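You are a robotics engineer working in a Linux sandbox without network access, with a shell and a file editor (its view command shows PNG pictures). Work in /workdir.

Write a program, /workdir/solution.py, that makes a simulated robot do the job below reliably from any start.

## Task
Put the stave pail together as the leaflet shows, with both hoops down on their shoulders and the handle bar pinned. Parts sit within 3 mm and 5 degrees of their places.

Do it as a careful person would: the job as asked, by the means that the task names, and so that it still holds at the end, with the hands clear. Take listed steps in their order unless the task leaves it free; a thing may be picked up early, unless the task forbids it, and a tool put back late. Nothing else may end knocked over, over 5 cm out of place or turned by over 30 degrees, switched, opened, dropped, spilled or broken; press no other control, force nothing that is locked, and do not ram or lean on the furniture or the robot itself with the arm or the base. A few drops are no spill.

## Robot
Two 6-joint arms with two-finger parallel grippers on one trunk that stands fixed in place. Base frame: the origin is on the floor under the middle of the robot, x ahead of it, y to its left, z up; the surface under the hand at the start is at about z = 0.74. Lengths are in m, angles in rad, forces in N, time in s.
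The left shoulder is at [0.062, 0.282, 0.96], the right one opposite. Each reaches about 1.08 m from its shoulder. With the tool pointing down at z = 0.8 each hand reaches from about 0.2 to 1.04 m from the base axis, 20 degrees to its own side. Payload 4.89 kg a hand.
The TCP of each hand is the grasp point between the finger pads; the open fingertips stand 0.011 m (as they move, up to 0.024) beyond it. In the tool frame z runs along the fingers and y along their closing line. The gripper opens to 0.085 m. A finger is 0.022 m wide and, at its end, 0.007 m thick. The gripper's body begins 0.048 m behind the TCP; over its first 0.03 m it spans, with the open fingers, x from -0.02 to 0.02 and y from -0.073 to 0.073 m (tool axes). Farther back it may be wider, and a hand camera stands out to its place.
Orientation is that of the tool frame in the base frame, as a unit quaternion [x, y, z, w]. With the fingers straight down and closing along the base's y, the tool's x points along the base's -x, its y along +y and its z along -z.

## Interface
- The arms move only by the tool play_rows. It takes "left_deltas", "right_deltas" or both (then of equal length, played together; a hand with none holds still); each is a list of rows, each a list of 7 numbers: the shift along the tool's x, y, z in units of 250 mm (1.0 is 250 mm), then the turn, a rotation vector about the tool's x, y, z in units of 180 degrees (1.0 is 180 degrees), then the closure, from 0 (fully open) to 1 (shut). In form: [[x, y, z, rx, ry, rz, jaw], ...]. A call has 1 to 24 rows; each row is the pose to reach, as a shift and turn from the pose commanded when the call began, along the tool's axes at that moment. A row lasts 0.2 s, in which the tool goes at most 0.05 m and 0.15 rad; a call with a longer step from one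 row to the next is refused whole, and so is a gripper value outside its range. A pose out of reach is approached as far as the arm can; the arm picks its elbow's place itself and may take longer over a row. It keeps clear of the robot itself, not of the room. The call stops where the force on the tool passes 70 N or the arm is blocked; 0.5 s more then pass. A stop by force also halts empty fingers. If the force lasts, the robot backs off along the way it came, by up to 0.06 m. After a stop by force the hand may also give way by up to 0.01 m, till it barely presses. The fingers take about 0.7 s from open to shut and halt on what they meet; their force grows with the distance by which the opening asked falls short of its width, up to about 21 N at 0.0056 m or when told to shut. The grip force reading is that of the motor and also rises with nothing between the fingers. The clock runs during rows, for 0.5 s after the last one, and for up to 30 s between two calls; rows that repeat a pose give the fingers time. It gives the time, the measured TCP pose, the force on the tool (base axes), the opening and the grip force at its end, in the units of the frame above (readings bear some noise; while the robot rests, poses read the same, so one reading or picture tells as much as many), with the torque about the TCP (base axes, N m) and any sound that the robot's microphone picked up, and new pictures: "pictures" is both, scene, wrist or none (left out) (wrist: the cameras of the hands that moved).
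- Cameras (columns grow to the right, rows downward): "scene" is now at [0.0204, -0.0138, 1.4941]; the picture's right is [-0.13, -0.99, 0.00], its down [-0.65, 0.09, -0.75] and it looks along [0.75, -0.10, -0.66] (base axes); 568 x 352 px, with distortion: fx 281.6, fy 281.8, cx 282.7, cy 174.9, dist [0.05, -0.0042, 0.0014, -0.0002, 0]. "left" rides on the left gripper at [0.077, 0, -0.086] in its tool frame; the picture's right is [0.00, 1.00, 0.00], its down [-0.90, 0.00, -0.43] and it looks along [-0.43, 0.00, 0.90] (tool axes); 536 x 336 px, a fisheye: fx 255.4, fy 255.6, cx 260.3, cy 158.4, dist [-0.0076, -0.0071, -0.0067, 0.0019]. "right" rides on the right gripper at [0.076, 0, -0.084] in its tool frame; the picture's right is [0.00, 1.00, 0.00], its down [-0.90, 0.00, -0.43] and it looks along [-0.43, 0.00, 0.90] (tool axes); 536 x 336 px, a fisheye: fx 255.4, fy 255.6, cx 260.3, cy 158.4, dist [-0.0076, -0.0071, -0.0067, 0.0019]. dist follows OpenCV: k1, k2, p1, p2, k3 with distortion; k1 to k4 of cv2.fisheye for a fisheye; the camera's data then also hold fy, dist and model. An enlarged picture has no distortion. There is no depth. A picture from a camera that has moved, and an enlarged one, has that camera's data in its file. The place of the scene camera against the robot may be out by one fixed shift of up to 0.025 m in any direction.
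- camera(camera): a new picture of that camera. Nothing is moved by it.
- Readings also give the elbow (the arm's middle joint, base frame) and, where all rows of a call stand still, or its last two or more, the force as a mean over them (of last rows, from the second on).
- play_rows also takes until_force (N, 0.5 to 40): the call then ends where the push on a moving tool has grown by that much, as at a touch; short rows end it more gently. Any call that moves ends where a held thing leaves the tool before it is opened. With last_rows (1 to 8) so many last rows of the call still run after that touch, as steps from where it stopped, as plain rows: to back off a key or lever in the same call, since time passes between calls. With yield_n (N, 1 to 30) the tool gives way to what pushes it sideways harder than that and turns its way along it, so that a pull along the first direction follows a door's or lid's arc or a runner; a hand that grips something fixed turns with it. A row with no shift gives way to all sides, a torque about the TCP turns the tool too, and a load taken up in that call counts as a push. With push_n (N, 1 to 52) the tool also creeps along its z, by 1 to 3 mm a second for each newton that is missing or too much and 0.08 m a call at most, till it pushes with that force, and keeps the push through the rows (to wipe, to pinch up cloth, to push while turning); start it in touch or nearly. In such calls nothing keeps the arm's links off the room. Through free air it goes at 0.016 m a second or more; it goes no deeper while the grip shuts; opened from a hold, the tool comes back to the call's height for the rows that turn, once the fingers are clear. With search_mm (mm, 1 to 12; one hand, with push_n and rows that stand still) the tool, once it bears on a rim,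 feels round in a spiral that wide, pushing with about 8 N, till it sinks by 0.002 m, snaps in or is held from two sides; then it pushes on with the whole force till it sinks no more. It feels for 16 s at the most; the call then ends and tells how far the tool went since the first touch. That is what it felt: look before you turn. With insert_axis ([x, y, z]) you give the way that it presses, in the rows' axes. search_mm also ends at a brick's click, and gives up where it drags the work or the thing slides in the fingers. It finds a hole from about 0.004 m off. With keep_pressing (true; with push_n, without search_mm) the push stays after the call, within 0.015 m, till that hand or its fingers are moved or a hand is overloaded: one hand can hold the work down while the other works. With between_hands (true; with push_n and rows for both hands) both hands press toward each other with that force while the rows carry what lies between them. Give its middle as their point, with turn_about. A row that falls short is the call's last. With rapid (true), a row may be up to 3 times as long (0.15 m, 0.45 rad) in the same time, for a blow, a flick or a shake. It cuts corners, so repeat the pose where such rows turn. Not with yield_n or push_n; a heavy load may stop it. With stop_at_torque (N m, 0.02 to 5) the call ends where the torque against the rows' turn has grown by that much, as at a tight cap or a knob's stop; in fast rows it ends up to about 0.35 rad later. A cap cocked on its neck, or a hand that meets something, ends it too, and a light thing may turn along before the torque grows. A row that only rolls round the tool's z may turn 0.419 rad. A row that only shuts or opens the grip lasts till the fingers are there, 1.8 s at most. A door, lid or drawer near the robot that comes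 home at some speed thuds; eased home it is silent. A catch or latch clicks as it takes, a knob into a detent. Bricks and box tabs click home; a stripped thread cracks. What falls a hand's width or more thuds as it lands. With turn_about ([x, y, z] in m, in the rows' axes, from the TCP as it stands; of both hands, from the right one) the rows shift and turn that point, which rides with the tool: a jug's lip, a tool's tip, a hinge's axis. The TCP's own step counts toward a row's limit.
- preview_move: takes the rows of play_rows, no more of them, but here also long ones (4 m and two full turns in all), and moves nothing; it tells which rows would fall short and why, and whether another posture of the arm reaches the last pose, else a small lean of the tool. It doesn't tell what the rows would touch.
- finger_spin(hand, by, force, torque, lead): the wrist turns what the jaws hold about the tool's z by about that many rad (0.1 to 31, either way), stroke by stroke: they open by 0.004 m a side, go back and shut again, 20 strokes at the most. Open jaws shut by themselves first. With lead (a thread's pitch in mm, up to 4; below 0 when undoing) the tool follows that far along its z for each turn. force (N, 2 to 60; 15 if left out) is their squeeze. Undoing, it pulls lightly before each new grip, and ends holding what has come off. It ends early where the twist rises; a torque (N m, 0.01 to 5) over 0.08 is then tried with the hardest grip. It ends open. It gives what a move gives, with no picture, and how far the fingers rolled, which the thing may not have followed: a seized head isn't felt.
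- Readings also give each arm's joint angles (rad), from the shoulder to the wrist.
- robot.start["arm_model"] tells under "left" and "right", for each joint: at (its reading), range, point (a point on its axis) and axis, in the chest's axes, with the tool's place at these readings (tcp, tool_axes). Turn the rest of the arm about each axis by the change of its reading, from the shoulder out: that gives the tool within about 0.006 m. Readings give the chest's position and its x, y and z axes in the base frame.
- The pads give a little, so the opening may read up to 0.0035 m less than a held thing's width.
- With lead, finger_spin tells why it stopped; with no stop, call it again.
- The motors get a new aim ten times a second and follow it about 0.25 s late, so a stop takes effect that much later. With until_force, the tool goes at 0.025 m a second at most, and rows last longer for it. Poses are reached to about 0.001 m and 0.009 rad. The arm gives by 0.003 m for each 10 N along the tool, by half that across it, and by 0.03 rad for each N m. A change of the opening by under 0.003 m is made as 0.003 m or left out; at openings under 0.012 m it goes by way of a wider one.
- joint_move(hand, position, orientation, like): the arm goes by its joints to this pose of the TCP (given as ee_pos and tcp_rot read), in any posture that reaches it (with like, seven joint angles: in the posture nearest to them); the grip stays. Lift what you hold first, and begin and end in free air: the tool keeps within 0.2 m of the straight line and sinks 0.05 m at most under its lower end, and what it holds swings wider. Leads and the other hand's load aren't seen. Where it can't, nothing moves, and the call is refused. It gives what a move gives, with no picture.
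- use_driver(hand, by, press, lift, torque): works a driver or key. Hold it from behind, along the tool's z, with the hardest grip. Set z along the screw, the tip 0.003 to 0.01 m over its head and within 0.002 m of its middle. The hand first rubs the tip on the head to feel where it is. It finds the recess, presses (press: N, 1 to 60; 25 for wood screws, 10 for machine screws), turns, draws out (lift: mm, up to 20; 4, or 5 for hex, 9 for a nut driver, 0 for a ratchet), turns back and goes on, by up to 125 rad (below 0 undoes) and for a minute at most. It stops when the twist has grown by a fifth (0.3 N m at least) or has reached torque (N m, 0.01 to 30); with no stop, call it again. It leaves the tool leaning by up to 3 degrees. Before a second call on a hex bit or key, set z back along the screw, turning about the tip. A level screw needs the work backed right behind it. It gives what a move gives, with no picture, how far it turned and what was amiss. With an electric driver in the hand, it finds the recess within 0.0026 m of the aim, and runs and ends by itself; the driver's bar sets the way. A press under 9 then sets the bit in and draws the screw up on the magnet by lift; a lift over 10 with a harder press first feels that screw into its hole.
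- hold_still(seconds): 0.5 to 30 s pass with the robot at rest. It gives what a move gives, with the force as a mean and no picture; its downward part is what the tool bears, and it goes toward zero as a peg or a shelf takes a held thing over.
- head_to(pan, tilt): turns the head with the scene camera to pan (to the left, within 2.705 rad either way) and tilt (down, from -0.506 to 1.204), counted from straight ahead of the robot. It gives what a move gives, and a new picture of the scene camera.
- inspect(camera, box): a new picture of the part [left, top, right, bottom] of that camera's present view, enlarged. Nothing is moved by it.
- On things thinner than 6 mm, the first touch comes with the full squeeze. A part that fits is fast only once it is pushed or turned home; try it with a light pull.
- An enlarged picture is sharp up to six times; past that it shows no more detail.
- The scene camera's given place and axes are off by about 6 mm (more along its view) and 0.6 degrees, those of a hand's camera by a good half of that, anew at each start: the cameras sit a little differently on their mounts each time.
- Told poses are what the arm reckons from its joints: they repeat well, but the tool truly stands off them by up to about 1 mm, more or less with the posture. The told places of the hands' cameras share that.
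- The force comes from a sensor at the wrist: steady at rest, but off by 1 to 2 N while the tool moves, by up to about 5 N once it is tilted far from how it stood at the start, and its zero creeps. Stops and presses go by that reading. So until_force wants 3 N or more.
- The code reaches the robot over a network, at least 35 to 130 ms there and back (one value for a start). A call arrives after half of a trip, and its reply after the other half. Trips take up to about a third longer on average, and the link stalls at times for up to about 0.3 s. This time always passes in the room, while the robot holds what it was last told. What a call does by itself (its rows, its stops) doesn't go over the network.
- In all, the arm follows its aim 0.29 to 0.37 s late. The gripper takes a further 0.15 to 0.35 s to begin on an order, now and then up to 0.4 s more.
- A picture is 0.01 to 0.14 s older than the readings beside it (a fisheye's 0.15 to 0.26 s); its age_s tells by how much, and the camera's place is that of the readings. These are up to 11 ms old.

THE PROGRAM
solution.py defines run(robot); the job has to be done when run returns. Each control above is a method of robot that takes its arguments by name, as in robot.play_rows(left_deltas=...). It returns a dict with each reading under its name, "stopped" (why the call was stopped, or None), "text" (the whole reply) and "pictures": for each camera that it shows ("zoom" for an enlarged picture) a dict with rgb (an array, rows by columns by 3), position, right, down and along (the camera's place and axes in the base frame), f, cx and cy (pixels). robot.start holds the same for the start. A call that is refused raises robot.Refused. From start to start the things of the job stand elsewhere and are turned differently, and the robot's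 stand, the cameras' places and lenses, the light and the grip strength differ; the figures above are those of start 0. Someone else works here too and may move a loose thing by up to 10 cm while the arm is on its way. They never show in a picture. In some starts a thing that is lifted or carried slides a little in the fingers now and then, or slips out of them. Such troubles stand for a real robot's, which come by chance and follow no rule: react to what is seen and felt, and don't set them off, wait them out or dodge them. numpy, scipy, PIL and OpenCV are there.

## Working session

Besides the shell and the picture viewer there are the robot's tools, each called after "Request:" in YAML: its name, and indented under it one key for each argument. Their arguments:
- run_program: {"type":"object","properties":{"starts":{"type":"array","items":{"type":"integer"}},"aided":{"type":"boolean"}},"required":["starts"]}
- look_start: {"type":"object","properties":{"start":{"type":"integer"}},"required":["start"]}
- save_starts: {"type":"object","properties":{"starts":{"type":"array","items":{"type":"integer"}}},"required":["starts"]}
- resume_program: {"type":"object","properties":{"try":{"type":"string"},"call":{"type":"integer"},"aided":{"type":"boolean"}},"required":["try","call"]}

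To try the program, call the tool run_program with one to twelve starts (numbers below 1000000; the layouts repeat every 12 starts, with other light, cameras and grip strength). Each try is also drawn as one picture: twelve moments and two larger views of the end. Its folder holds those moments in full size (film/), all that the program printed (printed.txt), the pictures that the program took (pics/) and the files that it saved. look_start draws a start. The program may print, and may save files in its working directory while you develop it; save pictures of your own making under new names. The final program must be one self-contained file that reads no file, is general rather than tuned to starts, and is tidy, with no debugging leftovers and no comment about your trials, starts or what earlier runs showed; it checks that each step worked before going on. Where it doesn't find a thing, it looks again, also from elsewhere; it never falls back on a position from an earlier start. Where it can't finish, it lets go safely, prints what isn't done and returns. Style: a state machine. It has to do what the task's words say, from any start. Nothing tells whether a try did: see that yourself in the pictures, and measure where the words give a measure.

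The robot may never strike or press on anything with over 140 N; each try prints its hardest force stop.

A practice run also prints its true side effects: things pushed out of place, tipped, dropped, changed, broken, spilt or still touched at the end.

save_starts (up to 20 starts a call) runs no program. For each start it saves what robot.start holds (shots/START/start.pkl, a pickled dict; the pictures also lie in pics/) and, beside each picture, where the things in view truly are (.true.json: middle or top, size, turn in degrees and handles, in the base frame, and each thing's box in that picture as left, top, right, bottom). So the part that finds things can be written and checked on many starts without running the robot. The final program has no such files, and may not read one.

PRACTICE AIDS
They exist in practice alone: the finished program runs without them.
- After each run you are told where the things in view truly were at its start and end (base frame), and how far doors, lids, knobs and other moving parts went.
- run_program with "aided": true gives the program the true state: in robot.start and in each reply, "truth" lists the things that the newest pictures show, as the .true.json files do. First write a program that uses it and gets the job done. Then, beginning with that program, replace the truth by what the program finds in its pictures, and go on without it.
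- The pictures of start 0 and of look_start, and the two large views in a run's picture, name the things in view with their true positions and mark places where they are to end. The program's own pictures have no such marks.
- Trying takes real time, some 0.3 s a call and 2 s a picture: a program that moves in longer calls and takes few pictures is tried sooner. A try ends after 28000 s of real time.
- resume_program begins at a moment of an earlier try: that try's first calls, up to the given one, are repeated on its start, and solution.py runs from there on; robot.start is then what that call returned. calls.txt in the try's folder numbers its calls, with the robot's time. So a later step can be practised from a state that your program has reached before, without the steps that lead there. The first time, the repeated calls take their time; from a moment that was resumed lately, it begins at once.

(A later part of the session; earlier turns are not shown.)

```bash
cd /workdir && cat src/a_geom.py src/b_camera.py src/c_shapes.py
```

```text
import contextlib
import copy
import functools
import itertools
import math

import cv2
import numpy as np
from scipy import ndimage
from scipy.sparse import csgraph
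from scipy.spatial import ConvexHull, cKDTree
from scipy.spatial.transform import Rotation

# ---------------------------------------------------------------- geometry

EX, EY, EZ = np.eye(3)
DOWN = np.diag([-1.0, 1.0, -1.0])


def unit(v):
    v = np.asarray(v, float)
    return v / (np.linalg.norm(v, axis=-1, keepdims=True) + 1e-12)


def rot(vec):
    return cv2.Rodrigues(np.asarray(vec, float).reshape(3, 1))[0]


def rotvec(R):
    return Rotation.from_matrix(R).as_rotvec()


def pose(p=(0, 0, 0), R=None):
    T = np.eye(4)
    T[:3, 3] = p
    if R is not None:
        T[:3, :3] = R
    return T


def turned(vec):
    return pose(R=rot(vec))


def inv(T):
    return pose(-T[:3, :3].T @ T[:3, 3], T[:3, :3].T)


def apply(T, pts):
    return pts @ T[:3, :3].T + T[:3, 3]


def shifted(T, d):
    return pose(T[:3, 3] + d, T[:3, :3])


def nudged(T, d):
    """T moved by the twist d (shift, then rotation vector) in its own axes."""
    return T @ pose(d[:3], rot(d[3:]))


def twist(A, B):
    D = inv(A) @ B
    return np.r_[D[:3, 3], rotvec(D[:3, :3])]


def gap(A, B):
    d = twist(A, B)
    return np.linalg.norm(d[:3]), np.linalg.norm(d[3:])


def between(A, B, t):
    return nudged(A, twist(A, B) * t)


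def frame(z, x):
    z = unit(z)
    x = unit(x - z * (x @ z))
    return np.column_stack([x, np.cross(z, x), z])


def heading(a):
    return np.array([math.cos(a), math.sin(a), 0.0])


def yaw_of(T):
    return math.atan2(T[1, 0], T[0, 0])


def tilt_of(T):
    return math.acos(np.clip(T[2, 2], -1, 1))


def wrap(a, period=2 * math.pi):
    return (a + period / 2) % period - period / 2


def lattice(rectangle, step):
    """Points in x and y that fill a rectangle, given by its least and greatest corner."""
    return np.mgrid[tuple(slice(low, high, step) for low, high in np.transpose(rectangle))].reshape(2, -1).T


def axis_turns(axis, angles):
    return Rotation.from_rotvec(np.outer(angles, axis)).as_matrix()


# -------------------------------------------------------------- kinematics

LEAST_BEND = 0.25


class Kinematics:
    """Closed-form model of one arm; the right arm is the left one's mirror image."""

    JOINTS = [0, 1, 3, 4, 5, 6]

    def __init__(self, model, chest):
        point = np.array(model["point"])[self.JOINTS]
        axis = np.array(model["axis"])[self.JOINTS]
        side = axis[1]
        flat = lambda v: np.linalg.norm(v - side * (v @ side))
        self.chest = chest
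        self.sign = math.copysign(1.0, point[0, 1])
        self.mirror = np.array([1.0, self.sign, 1.0])
        self.base = np.r_[point[0, :2], point[1, 2]] * self.mirror
        self.upper = flat(point[2] - point[1])
        self.fore = flat(point[3] - point[2])
        self.offset = abs((point[4] - point[0]) @ side)
        self.knuckle = (point[5] - point[4]) @ axis[4] * self.sign
        self.hand = abs((np.array(model["tcp"]) - point[4]) @ axis[5])
        self.limits = np.array(model["range"])[self.JOINTS]

    def forward(self, q):
        """Tool poses and link points (shoulder, elbow, three wrist joints) for rows of joint angles."""
        q = np.atleast_2d(q)
        swing = axis_turns(EZ, -q[:, 0])
        ex, ey = swing[:, :, 0], swing[:, :, 1]
        up = lambda a: ex * np.sin(a)[:, None] + EZ * np.cos(a)[:, None]
        pitch = q[:, 1] + q[:, 2] - q[:, 3]
        R = swing @ axis_turns(EY, pitch) @ axis_turns(EX, q[:, 4] - math.pi / 2) @ axis_turns(EZ, q[:, 5]) @ DOWN
        elbow = self.base + self.upper * up(q[:, 1])
        wrist1 = elbow + self.fore * up(q[:, 1] + q[:, 2])
        wrist2 = wrist1 - self.offset * ey
        wrist3 = wrist2 + self.knuckle * up(pitch + math.pi / 2)
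        T = np.tile(np.eye(4), (len(q), 1, 1))
        T[:, :3, 3] = (wrist3 + self.hand * R[:, :, 2]) * self.mirror
        T[:, :3, :3] = R * np.outer(self.mirror, self.mirror)
        links = np.stack([np.broadcast_to(self.base, elbow.shape), elbow, wrist1, wrist2, wrist3], 1)
        return self.chest @ T, apply(self.chest, links * self.mirror)

    def inverse(self, T, least_bend=LEAST_BEND):
        """Joint angles for tool poses, and for each whether it is comfortably within reach."""
        T = inv(self.chest) @ np.reshape(T, (-1, 4, 4))
        R = T[:, :3, :3] * np.outer(self.mirror, self.mirror)
        w = T[:, :3, 3] * self.mirror - self.hand * R[:, :, 2] - self.base
        rho = np.maximum(np.hypot(w[:, 0], w[:, 1]), self.offset + 1e-6)
        psi = np.arctan2(w[:, 1], w[:, 0]) + np.arcsin(self.offset / rho)
        local = axis_turns(EZ, -psi) @ R
        z = local[:, :, 2]
        q5 = np.arccos(np.clip(-z[:, 1], -1, 1))
        pitch = np.arctan2(-z[:, 0], -z[:, 2])
        roll = axis_turns(EX, math.pi / 2 - q5) @ axis_turns(EY, -pitch) @ local @ DOWN
        out = np.sqrt(rho ** 2 - self.offset ** 2) - self.knuckle * np.cos(pitch)
        up = w[:, 2] + self.knuckle * np.sin(pitch)
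        bend = (out ** 2 + up ** 2 - self.upper ** 2 - self.fore ** 2) / (2 * self.upper * self.fore)
        q3 = np.arccos(np.clip(bend, -1, 1))
        q2 = np.arctan2(out, up) - np.arctan2(self.fore * np.sin(q3), self.upper + self.fore * np.cos(q3))
        q = np.column_stack([-psi, q2, q3, q2 + q3 - pitch, q5, np.arctan2(roll[:, 1, 0], roll[:, 0, 0])])
        ok = np.all((q > self.limits[:, 0] + 0.06) & (q < self.limits[:, 1] - 0.06), 1)
        return q, ok & (q3 > least_bend) & (np.sin(q5) > 0.3)
from a_geom import *  # dev

# ----------------------------------------------------------------- cameras

TABLE_COLOUR = np.array([100.0, 122.0, 106.0])


class View:
    """One picture with its lens and place, and the robot's own parts that may show in it."""

    def __init__(self, picture, mount, hands=(), balls=()):
        self.rgb = picture["rgb"]
        self.told = pose(picture["position"], tidy(np.array([picture[k] for k in ("right", "down", "along")]).T))
        self.focal = np.array([picture["f"], picture.get("fy", picture["f"])])
        self.centre = np.array([picture["cx"], picture["cy"]]) - 0.5
        self.model = picture.get("model")
        self.dist = picture.get("dist")
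        self.mount = mount
        self.jitter = Correction(0.0007, 0.001)
        self.hands, self.balls = hands, balls
        self.size = np.array(self.rgb.shape[1::-1])
        self.cache = {}

    @property
    def pose(self):
        return self.told @ self.mount.T @ self.jitter.T

    def pixels(self, c):
        """Pixels of points given in the camera's own axes."""
        if self.model == "fisheye":
            r = np.hypot(c[..., 0], c[..., 1]) + 1e-9
            t = np.arctan2(r, c[..., 2])
            k, s = self.dist, np.minimum(t * t, 1.6)
            scale = t * (1 + s * (k[0] + s * (k[1] + s * (k[2] + s * k[3])))) / r
            return c[..., :2] * scale[..., None] * self.focal + self.centre
        n = c[..., :2] / np.maximum(c[..., 2:], 1e-3)
        if self.model == "radial":
            k, x, y = self.dist, n[..., 0], n[..., 1]
            s = np.minimum(x * x + y * y, 4)
            g = 1 + s * (k[0] + s * (k[1] + s * k[4]))
            n = np.stack([x * g + 2 * k[2] * x * y + k[3] * (s + 2 * x * x),
                          y * g + k[2] * (s + 2 * y * y) + 2 * k[3] * x * y], -1)
        return n * self.focal + self.centre

    def project(self, pts):
        return self.pixels(apply(inv(self.pose), pts))

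    def rays(self, px):
        n = (np.asarray(px, float) - self.centre) / self.focal
        if self.model == "fisheye":
            r = np.linalg.norm(n, axis=-1) + 1e-9
            t, k = r, self.dist
            for _ in range(4):
                s = np.minimum(t * t, 1.6)
                t = r / (1 + s * (k[0] + s * (k[1] + s * (k[2] + s * k[3]))))
            c = np.concatenate([n * (np.sin(t) / r)[..., None], np.cos(t)[..., None]], -1)
        else:
            c = np.concatenate([n, np.ones_like(n[..., :1])], -1)
            for _ in range(5 if self.model else 0):
                c[..., :2] += (px - self.pixels(c)) / self.focal
        return unit(c) @ self.pose[:3, :3].T

    def on_plane(self, px, z):
        d, o = self.rays(px), self.pose[:3, 3]
        return o + d * ((z - o[2]) / np.minimum(d[..., 2], -1e-3))[..., None]

    def inside(self, px, margin=0):
        return np.all((px >= margin) & (px <= self.size - 1 - margin), -1)


def tidy(R):
    u, _, vt = np.linalg.svd(R)
    return u @ vt


class Correction:
    """A small unknown error in a camera's told place, and how large it is likely to be."""

    def __init__(self, shift, turn):
        self.T = np.eye(4)
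        self.spread = (shift,) * 3 + (turn,) * 3


class Mount(Correction):
    """What all pictures of one camera share."""

    def __init__(self, shift, turn):
        super().__init__(shift, turn)
        self.table_colour = TABLE_COLOUR


def sample(image, px, mode=cv2.INTER_LINEAR, outside=0):
    flat = np.asarray(px, np.float32).reshape(-1, 2)
    padded = np.zeros((-(-max(len(flat), 1) // 512) * 512, 2), np.float32)
    padded[:len(flat)] = flat
    out = cv2.remap(image, padded.reshape(-1, 512, 2), None, mode, borderValue=(outside,) * 4)
    return out.reshape((-1,) + image.shape[2:])[:len(flat)].reshape(px.shape[:-1] + image.shape[2:])
from b_camera import *  # dev

# ------------------------------------------------------- shapes of the parts

MM = 0.001
FACETS = 12
FACET = 2 * math.pi / FACETS
APOTHEM = 64.0 * MM                                  # pail's axis to a seated stave's inner face
STAVE_RADII = np.array([80.0, 77.3, 74.5]) * MM      # outer face: foot, middle and top section
SHOULDERS = np.array([42.0, 88.0]) * MM
STAVE_LENGTH = {"short": 120 * MM, "long": 178 * MM}
EYE_Z, EYE = 157 * MM, 15.2 * MM                     # the square hole of a long stave
RIM_FOOT, FLOOR, PLATE_EDGE, PLATE_TOP, RIM_TOP = np.array([4.0, 14.0, 24.0, 26.3, 27.9]) * MM
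PLATE_FLAT, PLATE, RIM = np.array([61.9, 63.7, 82.6]) * MM
HOOPS = {"wide": [80.1 * MM, 24 * MM], "narrow": [77.7 * MM, 15 * MM]}     # outer radius, height
HOOP_WALL = 1.3 * MM
HOOP_Z = {"wide": FLOOR + SHOULDERS[0], "narrow": FLOOR + SHOULDERS[1]}
STAVE_TOP = FLOOR + STAVE_LENGTH["short"]
BAR_SIDE, BAR_END, BAR_NECK, BAR_HOLE = np.array([14.0, 97.3, -82.2, 81.2]) * MM
PIN_SHAFT, PIN_HEAD, PIN_R, PIN_HEAD_R = np.array([27.0, 26.0, 2.9, 6.8]) * MM
RACK = np.array([92.6, 59.2, 9, 19.5, 52.75, 27.75, 3.5]) * MM
BLOCK = np.array([20.2, 22.0]) * MM
LEAFLET = np.array([420, 148.5, 261, 200]) * MM


class Shape:
    """A solid made of convex pieces: edge samples for fitting, planes for hiding, points for clearance."""

    def __init__(self, pieces, step=4 * MM, edges=True):
        self.pieces = [np.asarray(p, float) for p in pieces]
        hulls = [ConvexHull(p) for p in self.pieces]
        planes = [np.unique(np.round(h.equations, 6), axis=0) for h in hulls]
        most = max(len(p) for p in planes)
        self.planes = np.array([np.vstack([p] + [p[:1]] * (most - len(p))) for p in planes])
        corners = np.vstack(self.pieces)
        self.low, self.high = corners.min(0), corners.max(0)
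        self.middle = (self.low + self.high) / 2
        self.radius = np.linalg.norm(corners - self.middle, axis=1).max()
        self.axis = np.eye(3)[np.argmax(self.high - self.low)]
        self.edges = np.zeros((0, 13))
        skin = []
        for i, hull in enumerate(hulls):
            skin.append(hull_skin(hull, step))
            if edges:
                rows = hull_edges(hull, step)
                buried = np.delete(self.depths(rows[:, :3]), i, 1) < 0.2 * MM
                self.edges = np.vstack([self.edges, rows[~buried.any(1)]])
        skin = np.vstack(skin)
        self.skin = thinned(skin, 0.7 * step)
        self.sparse = thinned(skin, 7 * MM)

    def depths(self, pts):
        """For each point and piece, how far outside it the point lies (negative inside)."""
        flat = self.planes.reshape(-1, 4)
        return (pts @ flat[:, :3].T + flat[:, 3]).reshape(len(pts), *self.planes.shape[:2]).max(2)

    def hides(self, eye, pts, grow):
        """Whether the solid, grown by `grow`, lies between the eye and each point."""
        flat = self.planes.reshape(-1, 4)
        start = flat[:, :3] @ eye + flat[:, 3] - grow
        rate = (pts - eye) @ flat[:, :3].T
        t = -start / np.where(np.abs(rate) < 1e-9, 1e-9, rate)
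        size = (len(pts),) + self.planes.shape[:2]
        enter = np.where(rate < 0, t, 0.0).reshape(size).max(2)
        leave = np.where(rate >= 0, t, 1.0).reshape(size).min(2)
        return (enter < np.minimum(leave, 1.0)).any(1)

    def add_line(self, a, b, n1, n2, crease=0.0, step=4 * MM):
        self.edges = np.vstack([self.edges, edge_rows(np.array(a, float), np.array(b, float), n1, n2, crease, step)])

    def add_circle(self, centre, radius, up, out, crease=0.0, count=72):
        """An edge round z whose faces look along z by `up` and away from the axis by `out`."""
        a = (np.arange(count) + 0.5) * 2 * math.pi / count
        r = np.column_stack([np.cos(a), np.sin(a), 0 * a])
        rows = np.column_stack([centre + radius * r, np.cross(EZ, r), 0 * r + up * EZ, out * r, 0 * a + crease])
        self.edges = np.vstack([self.edges, rows])


def thinned(pts, step):
    return pts[np.unique(np.round(pts / step), axis=0, return_index=True)[1]]


def edge_rows(a, b, n1, n2, crease, step):
    """Samples along an edge: point, direction, both faces' normals, weight where it is no outline."""
    count = max(1, round(np.linalg.norm(b - a) / step))
    t = (np.arange(count)[:, None] + 0.5) / count
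    return np.hstack([a + t * (b - a), np.tile(np.r_[unit(b - a), n1, n2, crease], (count, 1))])


def hull_edges(hull, step):
    rows = []
    for i, (corners, others) in enumerate(zip(hull.simplices, hull.neighbors)):
        for k, j in enumerate(others):
            n1, n2 = hull.equations[i, :3], hull.equations[j, :3]
            a, b = hull.points[np.delete(corners, k)]
            if j > i and n1 @ n2 < 0.9998 and np.linalg.norm(a - b) > 0.6 * step:
                rows.append(edge_rows(a, b, n1, n2, 0.0, step))
    return np.vstack(rows + [np.zeros((0, 13))])


def hull_skin(hull, step):
    pts = [hull.points]
    for a, b, c in hull.points[hull.simplices]:
        n = int(max(np.linalg.norm(b - a), np.linalg.norm(c - a), np.linalg.norm(c - b)) / (0.7 * step)) + 1
        u, v = np.nonzero(np.add.outer(np.arange(n + 1), np.arange(n + 1)) <= n)
        pts.append(a + np.outer(u / n, b - a) + np.outer(v / n, c - a))
    return np.vstack(pts)


def cuboid(x, y, z):
    return np.array([[a, b, c] for a in x for b in y for c in z], float)


def bevelled(corners, bevel):
    inward = bevel * np.sign(corners.mean(0) - corners)
    return np.vstack([corners + inward * (1 - axis) for axis in np.eye(3)])


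def layers(*rings):
    """Corners of a convex piece from (outline in x and y, z) pairs."""
    return np.vstack([np.column_stack([ring, np.full(len(ring), z)]) for ring, z in rings])


def polygon(radius, count, turn=0.0):
    a = turn + np.arange(count) * 2 * math.pi / count
    return radius * np.column_stack([np.cos(a), np.sin(a)])


def ring_pieces(outer, inner, z0, z1, count=18):
    o, i = polygon(outer, count), polygon(inner, count)
    quads = [np.array([o[k - 1], o[k], i[k], i[k - 1]]) for k in range(count)]
    return [layers((q, z0), (q, z1)) for q in quads]


def stave_outline(radius, inset=0.0, seam=0.2 * MM):
    half = FACET / 2
    side = seam + inset
    a = np.linspace(-1, 1, 5) * (half - side / radius)
    arc = np.column_stack([np.sin(a), np.cos(a)]) * (radius - inset) - [0, APOTHEM]
    x = (APOTHEM + inset / 2) * math.tan(half) - side
    return np.vstack([arc, [[x, inset / 2], [-x, inset / 2]]])


def stave_shape(kind):
    """x across, y from the inner face outward, z from the foot up."""
    top = STAVE_LENGTH[kind]
    foot, waist, neck = (stave_outline(r) for r in STAVE_RADII)
    shape = Shape([layers((stave_outline(STAVE_RADII[0], 1.6 * MM), 0), (foot, 2 * MM), (foot, SHOULDERS[0])),
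                   layers((waist, SHOULDERS[0]), (waist, SHOULDERS[1])),
                   layers((neck, SHOULDERS[1]), (neck, top - 4.5 * MM), (stave_outline(STAVE_RADII[2], 2 * MM), top))])
    e = shape.edges
    step = (np.abs(e[:, 2, None] - SHOULDERS).min(1) < 0.1 * MM) & (e[:, 1] > 8 * MM)
    e[step, 12] = 1.0
    if kind == "long":
        h = EYE / 2
        for y, n in ((0.0, -EY), (STAVE_RADII[2] - APOTHEM - 0.3 * MM, EY)):
            for s in (-1, 1):
                shape.add_line((s * h, y, EYE_Z - h), (s * h, y, EYE_Z + h), n, n, 1.0, 3 * MM)
                shape.add_line((-h, y, EYE_Z + s * h), (h, y, EYE_Z + s * h), n, n, 1.0, 3 * MM)
    return shape


def bottom_shape():
    corner = 1 / math.cos(FACET / 2)
    plate, top = polygon(PLATE * corner, FACETS, FACET / 2), polygon(PLATE_FLAT * corner, FACETS, FACET / 2)
    disc = polygon(RIM - MM, 18)
    core = layers((plate, FLOOR), (plate, PLATE_EDGE), (top, PLATE_TOP))
    shape = Shape([core, layers((0.9 * disc, 0), (disc, RIM_FOOT), (disc, FLOOR))]
                  + ring_pieces(RIM, RIM - HOOP_WALL, RIM_FOOT, RIM_TOP), edges=False)
    rows = hull_edges(ConvexHull(core), 5 * MM)
    rows = rows[np.abs(rows[:, 5]) < 0.1]
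    rows[:, 12] = 0.5
    shape.edges = rows
    shape.add_circle(RIM_TOP * EZ, RIM, 1, 1, count=96)
    shape.add_circle(RIM_FOOT * EZ, RIM, -1, 1, count=96)
    return shape


def hoop_shape(kind):
    radius, height = HOOPS[kind]
    shape = Shape(ring_pieces(radius, radius - HOOP_WALL, 0, height), edges=False)
    for z, up in ((height, 1), (0, -1)):
        shape.add_circle(z * EZ, radius, up, 1)
        shape.add_circle(z * EZ, radius - HOOP_WALL, up, -1)
    return shape


def bar_shape():
    """x from the head to the tip, z along the pin's hole."""
    h = BAR_SIDE / 2
    shaft = np.vstack([cuboid((BAR_NECK, BAR_END - 4.5 * MM), (-h, h), (-h, h)),
                       cuboid((BAR_END,), (-4.2 * MM, 4.2 * MM), (-4.2 * MM, 4.2 * MM))])
    shape = Shape([bevelled(cuboid((-BAR_END, BAR_NECK), (-15 * MM, 15 * MM), (-h, h)), 1.5 * MM), shaft])
    for up in (-1, 1):
        shape.add_circle(np.array([BAR_HOLE, 0, up * h]), 3.6 * MM, up, 0, 1.0, 24)
    tip = shape.edges[shape.edges[:, 0] > BAR_END - 4.5 * MM]
    shape.edges = np.vstack([shape.edges, tip, tip])
    return shape


def pin_shape():
    """z from the tip to the head."""
    disc = lambda r: polygon(r, 16)
    top = PIN_SHAFT + PIN_HEAD
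    return Shape([layers((disc(1.9 * MM), 0), (disc(PIN_R), 4 * MM), (disc(PIN_R), PIN_SHAFT)),
                  layers((disc(PIN_HEAD_R), PIN_SHAFT), (disc(PIN_HEAD_R), top - 2.5 * MM), (disc(4.7 * MM), top))],
                 step=2 * MM)


def rack_shape():
    length, width, floor, top, outer, inner, rail = RACK
    x = (-length, length)
    rails = [cuboid(x, (y - rail, y + rail), (floor, top)) for y in (-outer, -inner, inner, outer)]
    return Shape([cuboid(x, (-width, width), (0, floor))] + rails, step=5 * MM)


def leaflet_shape():
    """x from the front edge to the back; only the printed sheet has edges."""
    width, depth, height, foot = LEAFLET
    corners = [np.array([x, y, z]) for x, z in ((0, 0.003), (depth, height)) for y in (-width / 2, width / 2)]
    shape = Shape([corners + [c + [0.004, 0, -0.003] for c in corners] + list(cuboid((foot,), (-width / 2, width / 2), (0,)))],
                  step=7 * MM, edges=False)
    face = unit([-height, 0, depth])
    for i, j in ((0, 1), (1, 3), (3, 2), (2, 0)):
        shape.add_line(corners[i], corners[j], face, 0.1 * np.cross(face, unit(corners[j] - corners[i])) - face, 1.0, 8 * MM)
    return shape


def part_shapes():
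    shapes = {kind: stave_shape(kind) for kind in STAVE_LENGTH}
    shapes.update({kind: hoop_shape(kind) for kind in HOOPS})
    block = Shape([cuboid((-BLOCK[0], BLOCK[0]), (-BLOCK[0], BLOCK[0]), (0, BLOCK[1]))])
    shapes.update(bottom=bottom_shape(), bar=bar_shape(), pin=pin_shape(), rack=rack_shape(), block=block,
                  leaflet=leaflet_shape())
    return shapes


SHAPES = part_shapes()
SLENDER = ("short", "long", "bar", "pin")


class Thing:
    def __init__(self, kind, T, shape=None):
        self.kind, self.T, self.shape = kind, T, shape or SHAPES[kind]
        self.score = self.visible = 0.0
        self.misses = []

    @property
    def middle(self):
        return apply(self.T, self.shape.middle)

    @property
    def skin(self):
        return apply(self.T, self.shape.skin)

    def at(self, T):
        return Thing(self.kind, T, self.shape)


def centred(kind, middle, R):
    return Thing(kind, pose(middle - R @ SHAPES[kind].middle, R))


# -------------------------------------------------------- shape of the robot

OPEN = 85 * MM


def fingertip(width):
    """How far the fingertips stand beyond the TCP at this opening."""
    return math.sqrt((57.5 * MM) ** 2 - (min(width, OPEN) / 2 - 5.5 * MM) ** 2) - 33 * MM


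def gripper_boxes(width):
    """Rows of (x0, x1, y0, y1, z0, z1) in the tool frame, for y >= 0; the pad comes first."""
    h, tip = width / 2 / MM, fingertip(width) / MM
    return MM * np.array([
        (-11, 11, h, h + 7, tip - 38, tip),
        (-7.5, 7.5, h + 6, h + 13.5, tip - 40, tip - 5),
        (-13.5, 13.5, h + 1, h + 18, tip - 50, tip - 38),
        (-14, 14, h + 1, h + 31, tip - 60, tip - 44),
        (-19.5, 19.5, h / 2, h + 14, -90, tip - 56),
        (-14, 14, h, min(h + 41, 75), tip - 76, tip - 58),
        (-14, 14, 0, 62 + 0.3 * h, -100, tip - 74),
        (-19.5, 19.5, 0, 42, -100, -48),
        (-40, 40, 0, 42, -205, -88),
        (-57, -35, 0, 17, -127, -78),
        (35, 103, 0, 17, -130, -78)])


def gripper_corners(width, grow=0.0):
    """The corners of the gripper's boxes, both halves."""
    boxes = gripper_boxes(width) + grow * np.array([-1, 1] * 3)
    half = np.stack([boxes[:, [x, y, z]] for x in (0, 1) for y in (2, 3) for z in (4, 5)], 1)
    return np.vstack([half, half * [1, -1, 1]])


@functools.lru_cache(maxsize=None)
def gripper_skin(millimetres):
    hulls = [ConvexHull(corners) for corners in gripper_corners(millimetres * MM)]
    return thinned(np.vstack([hull_skin(hull, 7 * MM) for hull in hulls]), 4 * MM)


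def gripper_gaps(local, width):
    """Distances from points in the tool frame to the gripper, negative inside it."""
    boxes = gripper_boxes(width)
    p = np.stack([local[..., 0], np.abs(local[..., 1]), local[..., 2]], -1)[..., None, :]
    d = np.maximum(boxes[:, 0::2] - p, p - boxes[:, 1::2])
    return (np.sqrt((np.maximum(d, 0) ** 2).sum(-1)) + np.minimum(d.max(-1), 0)).min(-1)


TRUNK, TRUNK_RADIUS = np.outer(np.arange(0.6, 1.6, 0.12), EZ), 0.15
BALL_RADII = np.array([0.065] * 6 + [0.068] * 2 + [0.048] * 7 + [0.058] * 5)


def arm_balls(links):
    """Centres of the balls that cover an arm, for rows of link points."""
    shoulder, elbow, first, second, third = np.moveaxis(links, -2, 0)
    inward = second - first
    row = lambda a, b, ts: [a + t * (b - a) for t in ts]
    return np.stack(row(shoulder + inward, elbow + inward, np.linspace(0, 1, 6)) + [elbow + inward / 2]
                    + row(elbow, first, np.arange(8) / 8) + row(first, second, (0, 0.5))
                    + row(second, third, (0, 0.5, 1)), -2)
```

```bash
cd /workdir && cat build.py; cat dev/chk.py dev/ends.py; cat src/d_fit.py
```

```text
"""Joins src/*.py into solution.py"""
import glob,re,sys
parts=[]
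for f in sorted(glob.glob('/workdir/src/?_*.py')):
    parts.append(re.sub(r'^from \w+ import \*  # dev\n+','',open(f).read(),flags=re.M).rstrip('\n'))
open(sys.argv[1] if len(sys.argv)>1 else '/workdir/solution.py','w').write('\n\n\n'.join(parts)+'\n')
"""chk.py: reads 'at the end' lines (compact: bx by yaw | x y yaw ... ) is not needed; parses pasted text from stdin"""
import sys,re,math
for line in sys.stdin:
    if 'middle' not in line: continue
    P=[(n.strip(),[float(v) for v in c.split(',')],float(y)) for n,c,y in re.findall(r'([a-z ]+) middle \[([^\]]+)\], turned (-?[\d.]+)',line)]
    (_,b,by),worst,ang=P[0],0,0
    for n,c,y in P[1:]:
        d=[c[k]-b[k] for k in range(3)]
        if 'stave' in n:
            a=math.atan2(d[1],d[0]); s=math.radians(by+30*round((math.degrees(a)-by)/30))
            worst=max(worst,math.dist(d,[0.072*math.cos(s),0.072*math.sin(s),0.06 if 'short' in n else 0.089])); ang=max(ang,abs((y-by+15)%30-15))
        else: print(n,[round(v*1000) for v in d],end='; ')
    print('staves worst',round(worst*1000,1),'mm',ang,'deg')
"""ends.py RUN: the last three enlarged pictures of each try, one row a try"""
import sys,glob,cv2,numpy as np
rows=[]
for d in sorted(glob.glob(f'/workdir/runs/{sys.argv[1]}_*')):
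    f=sorted(glob.glob(d+'/pics/*_zoom.png'),key=lambda p:int(p.split('/')[-1].split('_')[0]))[-3:]
    ims=[cv2.imread(p) for p in f]; ims=[cv2.resize(i,(i.shape[1]*330//i.shape[0],330),interpolation=cv2.INTER_AREA) for i in ims]
    r=np.hstack(ims); cv2.putText(r,d.split('/')[-1],(3,14),0,0.5,(0,255,255),1); rows.append(r)
w=max(r.shape[1] for r in rows)
cv2.imwrite('/workdir/v/a.png',np.vstack([np.pad(r,((0,0),(0,w-r.shape[1]),(0,0))) for r in rows]))
from c_shapes import *  # dev

# ------------------------------------------------------------------ colours

WOOD, PINE, RED, TABLE = range(4)


def ramp(v, low, high):
    return np.clip((v - low) / (high - low), 0, 1)


def cached(function):
    def lookup(view):
        if function.__name__ not in view.cache:
            view.cache[function.__name__] = function(view)
        return view.cache[function.__name__]
    return lookup


def balanced(view):
    """The picture's red, green and blue with colour cast and brightness set by the green of the table."""
    rgb = cv2.GaussianBlur(view.rgb.astype(np.float32), (0, 0), 0.7)
    if "gain" not in view.cache:
        thin = rgb[::3, ::3].reshape(-1, 3) + 6
        r, g, b = np.log(thin).T
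        green = (r - g < 0.08) & (g > b) & (g > 4.1) & (2 * g - r - b > 0.13)
        if green.mean() > 0.08:
            view.mount.table_colour = np.median(thin[green], 0) - 6
        view.cache["gain"] = (TABLE_COLOUR / view.mount.table_colour).astype(np.float32)
    return cv2.split(rgb * view.cache["gain"])


@cached
def colours(view):
    """Per pixel, from 0 to 255: any wood, pale wood, red, table."""
    r, g, b = balanced(view)
    glare = ramp(cv2.blur(view.rgb[..., 0], (3, 3)).astype(np.float32), 232, 248)
    r = r + glare * np.maximum(g + 0.6 * (g - b) - r, 0)
    wood = ramp((r - b) / (r + b + 20), 0.09, 0.17) * ramp((r - g) / (r + g + 20), -0.01, 0.02)
    hue = (g - b) / np.maximum(r - b, 8)
    pine = wood * ((1 - glare) * ramp(hue - 0.001 * (np.clip(r, 110, 215) - 200), 0.52, 0.58) + glare * ramp(g, 140, 160))
    red = ramp((r - g) / (r + g + 20), 0.14, 0.2) * ramp(hue, 0.27, 0.2)
    table = ramp((g - r) / (r + g + 20), 0.01, 0.04) * ramp((g - b) / (g + b + 20), -0.005, 0.02)
    return (255 * cv2.merge([wood, pine, red, table])).astype(np.uint8)


@cached
def contrast(view):
    """Channels, in sixteenths, in which a part's edge stands out and a shadow's edge hardly does."""
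    r, g, b = balanced(view)
    return (16 * cv2.merge([0.13 * (r + g + b), r - g, 0.8 * (g - b)])).astype(np.int16)


@cached
def unmasked(view):
    """255 where the camera sees past the robot itself and inside its image circle."""
    mask = np.full(view.rgb.shape[:2], 255, np.uint8)
    if view.model == "fisheye":
        lit = (cv2.blur(view.rgb, (3, 3)).max(2) > 14).astype(np.uint8)
        v, u = np.indices(mask.shape)
        rim = np.hypot(u - view.centre[0], v - view.centre[1]) > 0.9 * view.focal[0]
        mask[rim & (cv2.erode(lit, np.ones((7, 7))) == 0)] = 0
    eye, along = view.pose[:3, 3], view.pose[:3, 2]
    solids = [apply(tool, corners) for tool, width in view.hands for corners in gripper_corners(width, 0.7 * MM)]
    for centre, radius in view.balls:
        solids.append(centre + polygon(radius, 12) @ frame(centre - eye, view.pose[:3, 0])[:, :2].T)
    for corners in solids:
        if (unit(corners - eye) @ along).min() > 0.15:
            paint(mask, view, corners, 0)
    return mask


def paint(image, view, corners, value):
    px = np.clip(view.project(corners), -4000, 4000)
    cv2.fillConvexPoly(image, cv2.convexHull(np.round(px * 8).astype(np.int32)), value, shift=3)


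def silhouette(view, things):
    mask = np.zeros(view.rgb.shape[:2], np.uint8)
    for thing in things:
        for piece in thing.shape.pieces:
            paint(mask, view, apply(thing.T, piece), 1)
    return mask


# -------------------------------------------------------------- edge fitting

def hidden_by(things, eye, pts, grow=0.7 * MM):
    hidden = np.zeros(len(pts), bool)
    if len(things) and len(pts):
        sight = unit(pts - eye)
        to = np.array([t.middle for t in things]) - eye
        miss = (to * to).sum(1) - (sight @ to.T) ** 2
        near = miss < np.array([t.shape.radius + grow for t in things]) ** 2
        for k in np.nonzero(near.any(0))[0]:
            rows = np.nonzero(near[:, k] & ~hidden)[0]
            back = inv(things[k].T)
            hidden[rows] = things[k].shape.hides(apply(back, eye), apply(back, pts[rows]), grow)
    return hidden


class Outline:
    """The edge samples of a thing that one view can see."""

    def __init__(self, thing, view, others):
        self.thing, self.view = thing, view
        eye = view.pose[:3, 3]
        local = apply(inv(thing.T), eye)
        e = thing.shape.edges
        sight = unit(local - e[:, :3])
        a, b = (e[:, 6:9] * sight).sum(1), (e[:, 9:12] * sight).sum(1)
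        rim = a * b < 0
        keep = rim | ((e[:, 12] > 0) & (np.maximum(a, b) > 0.2))
        keep &= np.abs((e[:, 3:6] * sight).sum(1)) < 0.97
        e, rim, sight = e[keep], rim[keep], sight[keep]
        world = apply(thing.T, e[:, :3])
        px = view.project(world)
        rows = np.nonzero(view.inside(px, 4) & ((world - eye) @ view.pose[:3, 2] > 0.03))[0]
        if len(rows):
            rows = rows[sample(unmasked(view), px[rows]) > 250]
            rows = rows[~thing.shape.hides(local, e[rows, :3] + 2 * MM * sight[rows], -0.3 * MM)]
            rows = rows[~hidden_by(others, eye, world[rows] + 1.5 * MM * unit(eye - world[rows]))]
        self.edges, self.rim = e[rows], rim[rows]
        self.weight = np.where(self.rim, 1.0, self.edges[:, 12])
        self.scale = np.linalg.norm(thing.middle - eye) / view.focal[0]

    def __len__(self):
        return len(self.edges)

    def locate(self):
        """Pixels, outward normals and the normal shift in pixels per metre in the camera's axes."""
        to_camera = inv(self.view.pose) @ self.thing.T
        R = to_camera[:3, :3]
        c = apply(to_camera, self.edges[:, :3])
        px = self.view.pixels(c[:, None] + 1e-4 * np.vstack([np.zeros(3), np.eye(3)]))
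        slope = (px[:, 1:] - px[:, :1]) * 1e4
        along = unit(np.einsum("nk,nkj->nj", self.edges[:, 3:6] @ R.T, slope))
        normal = along[:, ::-1] * [1, -1]
        rate = np.einsum("nkj,nj->nk", slope, normal)
        sign = np.where((rate * ((self.edges[:, 6:9] + self.edges[:, 9:12]) @ R.T)).sum(1) < 0, -1.0, 1.0)[:, None]
        return c, px[:, 0], normal * sign, rate * sign

    def search(self, reach):
        """Look along each sample's normal for the picture's edge: offset in pixels and how clear it is."""
        c, px, normal, rate = self.locate()
        n = int(np.clip(math.ceil(reach / self.scale), 2, 30))
        line = px[:, None] + np.arange(-n - 2, n + 3)[None, :, None] * normal[:, None]
        side = normal[:, None, ::-1] * [1.0, -1.0]
        image = contrast(self.view)
        profile = (sample(image, line + side) + sample(image, line - side)).astype(np.float32) / 16
        strength = np.linalg.norm(profile[:, 2:] - profile[:, :-2], axis=2) / 4
        free = sample(unmasked(self.view), line) > 250
        strength *= free[:, 2:] & free[:, :-2]
        mid, before, after = strength[:, 1:-1], strength[:, :-2], strength[:, 2:]
        steps = np.arange(-n, n + 1)
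        own = sample(colours(self.view), line[:, 2:-2] - 2.5 * normal[:, None]) / 255
        plausible = np.where(self.rim[:, None], 1 - 0.85 * own[..., TABLE], 1.0)
        merit = np.sqrt(mid) * plausible * ((mid >= before) & (mid > after)) * np.exp(-0.6 * (steps / n) ** 2)
        best = merit.argmax(1)
        rows = np.arange(len(px))
        m, lo, hi = mid[rows, best], before[rows, best], after[rows, best]
        offset = steps[best] + np.clip(0.5 * (lo - hi) / np.minimum(lo - 2 * m + hi, -1e-6), -0.5, 0.5)
        clear = ramp(m, 1.0, 5.0) * plausible[rows, best] * (merit[rows, best] > 0)
        return c, rate, offset, clear

    def equations(self, reach, pivot):
        """Weighted rows for the thing's twist about the pivot and for the camera's twist."""
        c, rate, offset, clear = self.search(reach)
        seen = inv(self.view.pose) @ pivot
        local = rate @ seen[:3, :3]
        J = np.hstack([local, np.cross(apply(inv(seen), c), local), -rate, -np.cross(c, rate)])
        noise = math.hypot(0.7, 0.25 * MM / self.scale)
        return J, offset, 0.25 * clear * self.weight / noise ** 2, max(reach / self.scale / 2.5, 0.8)

    def support(self, slack=1.0):
        """Per sample, from 0 to 1: whether the picture has an edge where the model has it."""
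        tolerance = max(0.9, 0.6 * MM / self.scale)
        _, _, offset, clear = self.search(2.5 * tolerance * self.scale)
        return clear * np.exp(-0.5 * (offset / tolerance / slack) ** 2)


def outlines(thing, views, others=()):
    others = [o for o in others if o is not thing]
    corners = apply(thing.T, thing.shape.sparse[::8])
    found = [Outline(thing, view, others) for view in views if view.inside(view.project(corners)).any()]
    return [o for o in found if len(o) >= 4]


def judge(thing, seen):
    """Share of the visible edges that the pictures bear out."""
    thing.visible = sum(o.weight.sum() for o in seen)
    thing.score = sum(o.support() @ o.weight for o in seen) / (thing.visible + 10)
    return thing.score


def likeness(thing, views, others):
    """A stricter score, for telling similar poses apart; faint inner edges add to it."""
    seen = outlines(thing, views, others)
    return sum((o.support(0.55) - 0.15 * ~o.rim).sum() for o in seen) / (sum(o.rim.sum() for o in seen) + 10)


FREE = (0.02, 0.02, 0.02, 0.3, 0.3, 0.3)
UPRIGHT = (0.02, 0.02, 0.006, 1e-6, 1e-6, 0.3)
FLAT = (0.02, 0.02, 1e-6, 1e-6, 1e-6, 0.3)
FIXED = (1e-6,) * 6
COARSE, FINE = (8, 5, 3, 2, 1.2), (3, 2, 1.2, 1.0)


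class Unknown:
    """The pose of things that move as one: how far it may be off about a pivot, by default in base axes."""

    def __init__(self, things, spread=FREE, pivot=None):
        self.things, self.spread = things, spread
        self.start = self.pivot = pose(things[0].middle) if pivot is None else pivot

    def move(self, d):
        motion = nudged(self.pivot, d) @ inv(self.pivot)
        self.pivot = motion @ self.pivot
        for thing in self.things:
            thing.T = motion @ thing.T


def adjust(unknowns, views, others=(), reaches=COARSE, camera=None):
    """Move things onto their edges in the views. `camera` names a correction of the views to find with them."""
    owner = {thing: i for i, unknown in enumerate(unknowns) for thing in unknown.things}
    solids = list(owner) + [o for o in others if o not in owner]
    fixes = list(dict.fromkeys(getattr(v, camera) for v in views)) if camera else []
    prior = 1 / np.concatenate([item.spread for item in unknowns + fixes] + [(1e-9,) * 6]) ** 2
    seen = {}
    for k, reach in enumerate(reaches):
        if k % 2 == 0:
            seen = {thing: outlines(thing, views, solids) for thing in owner}
        blocks = []
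        for thing, i in owner.items():
            for o in seen[thing]:
                j = len(unknowns) + (fixes.index(getattr(o.view, camera)) if camera else 0)
                blocks.append((np.r_[6 * i:6 * i + 6, 6 * j:6 * j + 6],) + o.equations(reach * MM, unknowns[i].pivot))
        pull = [twist(u.pivot, u.start) for u in unknowns] + [twist(f.T, np.eye(4)) for f in fixes]
        d = robust_step(blocks, prior, np.concatenate(pull + [np.zeros(6)])).reshape(-1, 6)
        for unknown, step in zip(unknowns, d):
            unknown.move(step)
        for fix, step in zip(fixes, d[len(unknowns):]):
            fix.T = nudged(fix.T, step)
    return [judge(thing, seen[thing]) for thing in owner]


def robust_step(blocks, prior, pull):
    """One least-squares step in which outlying edges fade out."""
    d = np.zeros(len(prior))
    for _ in range(4):
        H, g = np.diag(prior), prior * pull
        for columns, J, offset, weight, band in blocks:
            weighted = J.T * (weight / (1 + ((offset - J @ d[columns]) / band) ** 2) ** 2)
            H[np.ix_(columns, columns)] += weighted @ J
            g[columns] += weighted @ offset
        d = np.linalg.solve(H, g)
    return d


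def fit(thing, views, others=(), reaches=COARSE, spread=FREE, pivot=None):
    return adjust([Unknown([thing], spread, pivot)], views, others, reaches)[0]


def fit_lengthwise(thing, views, others, spread, pivot=None):
    """Few edges hold the bar or the pin lengthwise, so it is fitted from several shifts along it."""
    start, others = thing.T, [o for o in others if o is not thing]
    guesses = [thing.at(start @ pose(shift * MM * thing.shape.axis)) for shift in (0, 3, -3, 6, -6, 10, -10)]
    for guess in guesses:
        fit(guess, views, others, FINE, spread, pivot)
    thing.T = max(guesses, key=lambda guess: likeness(guess, views, others) - 4 * gap(guess.T, start)[0]).T
```

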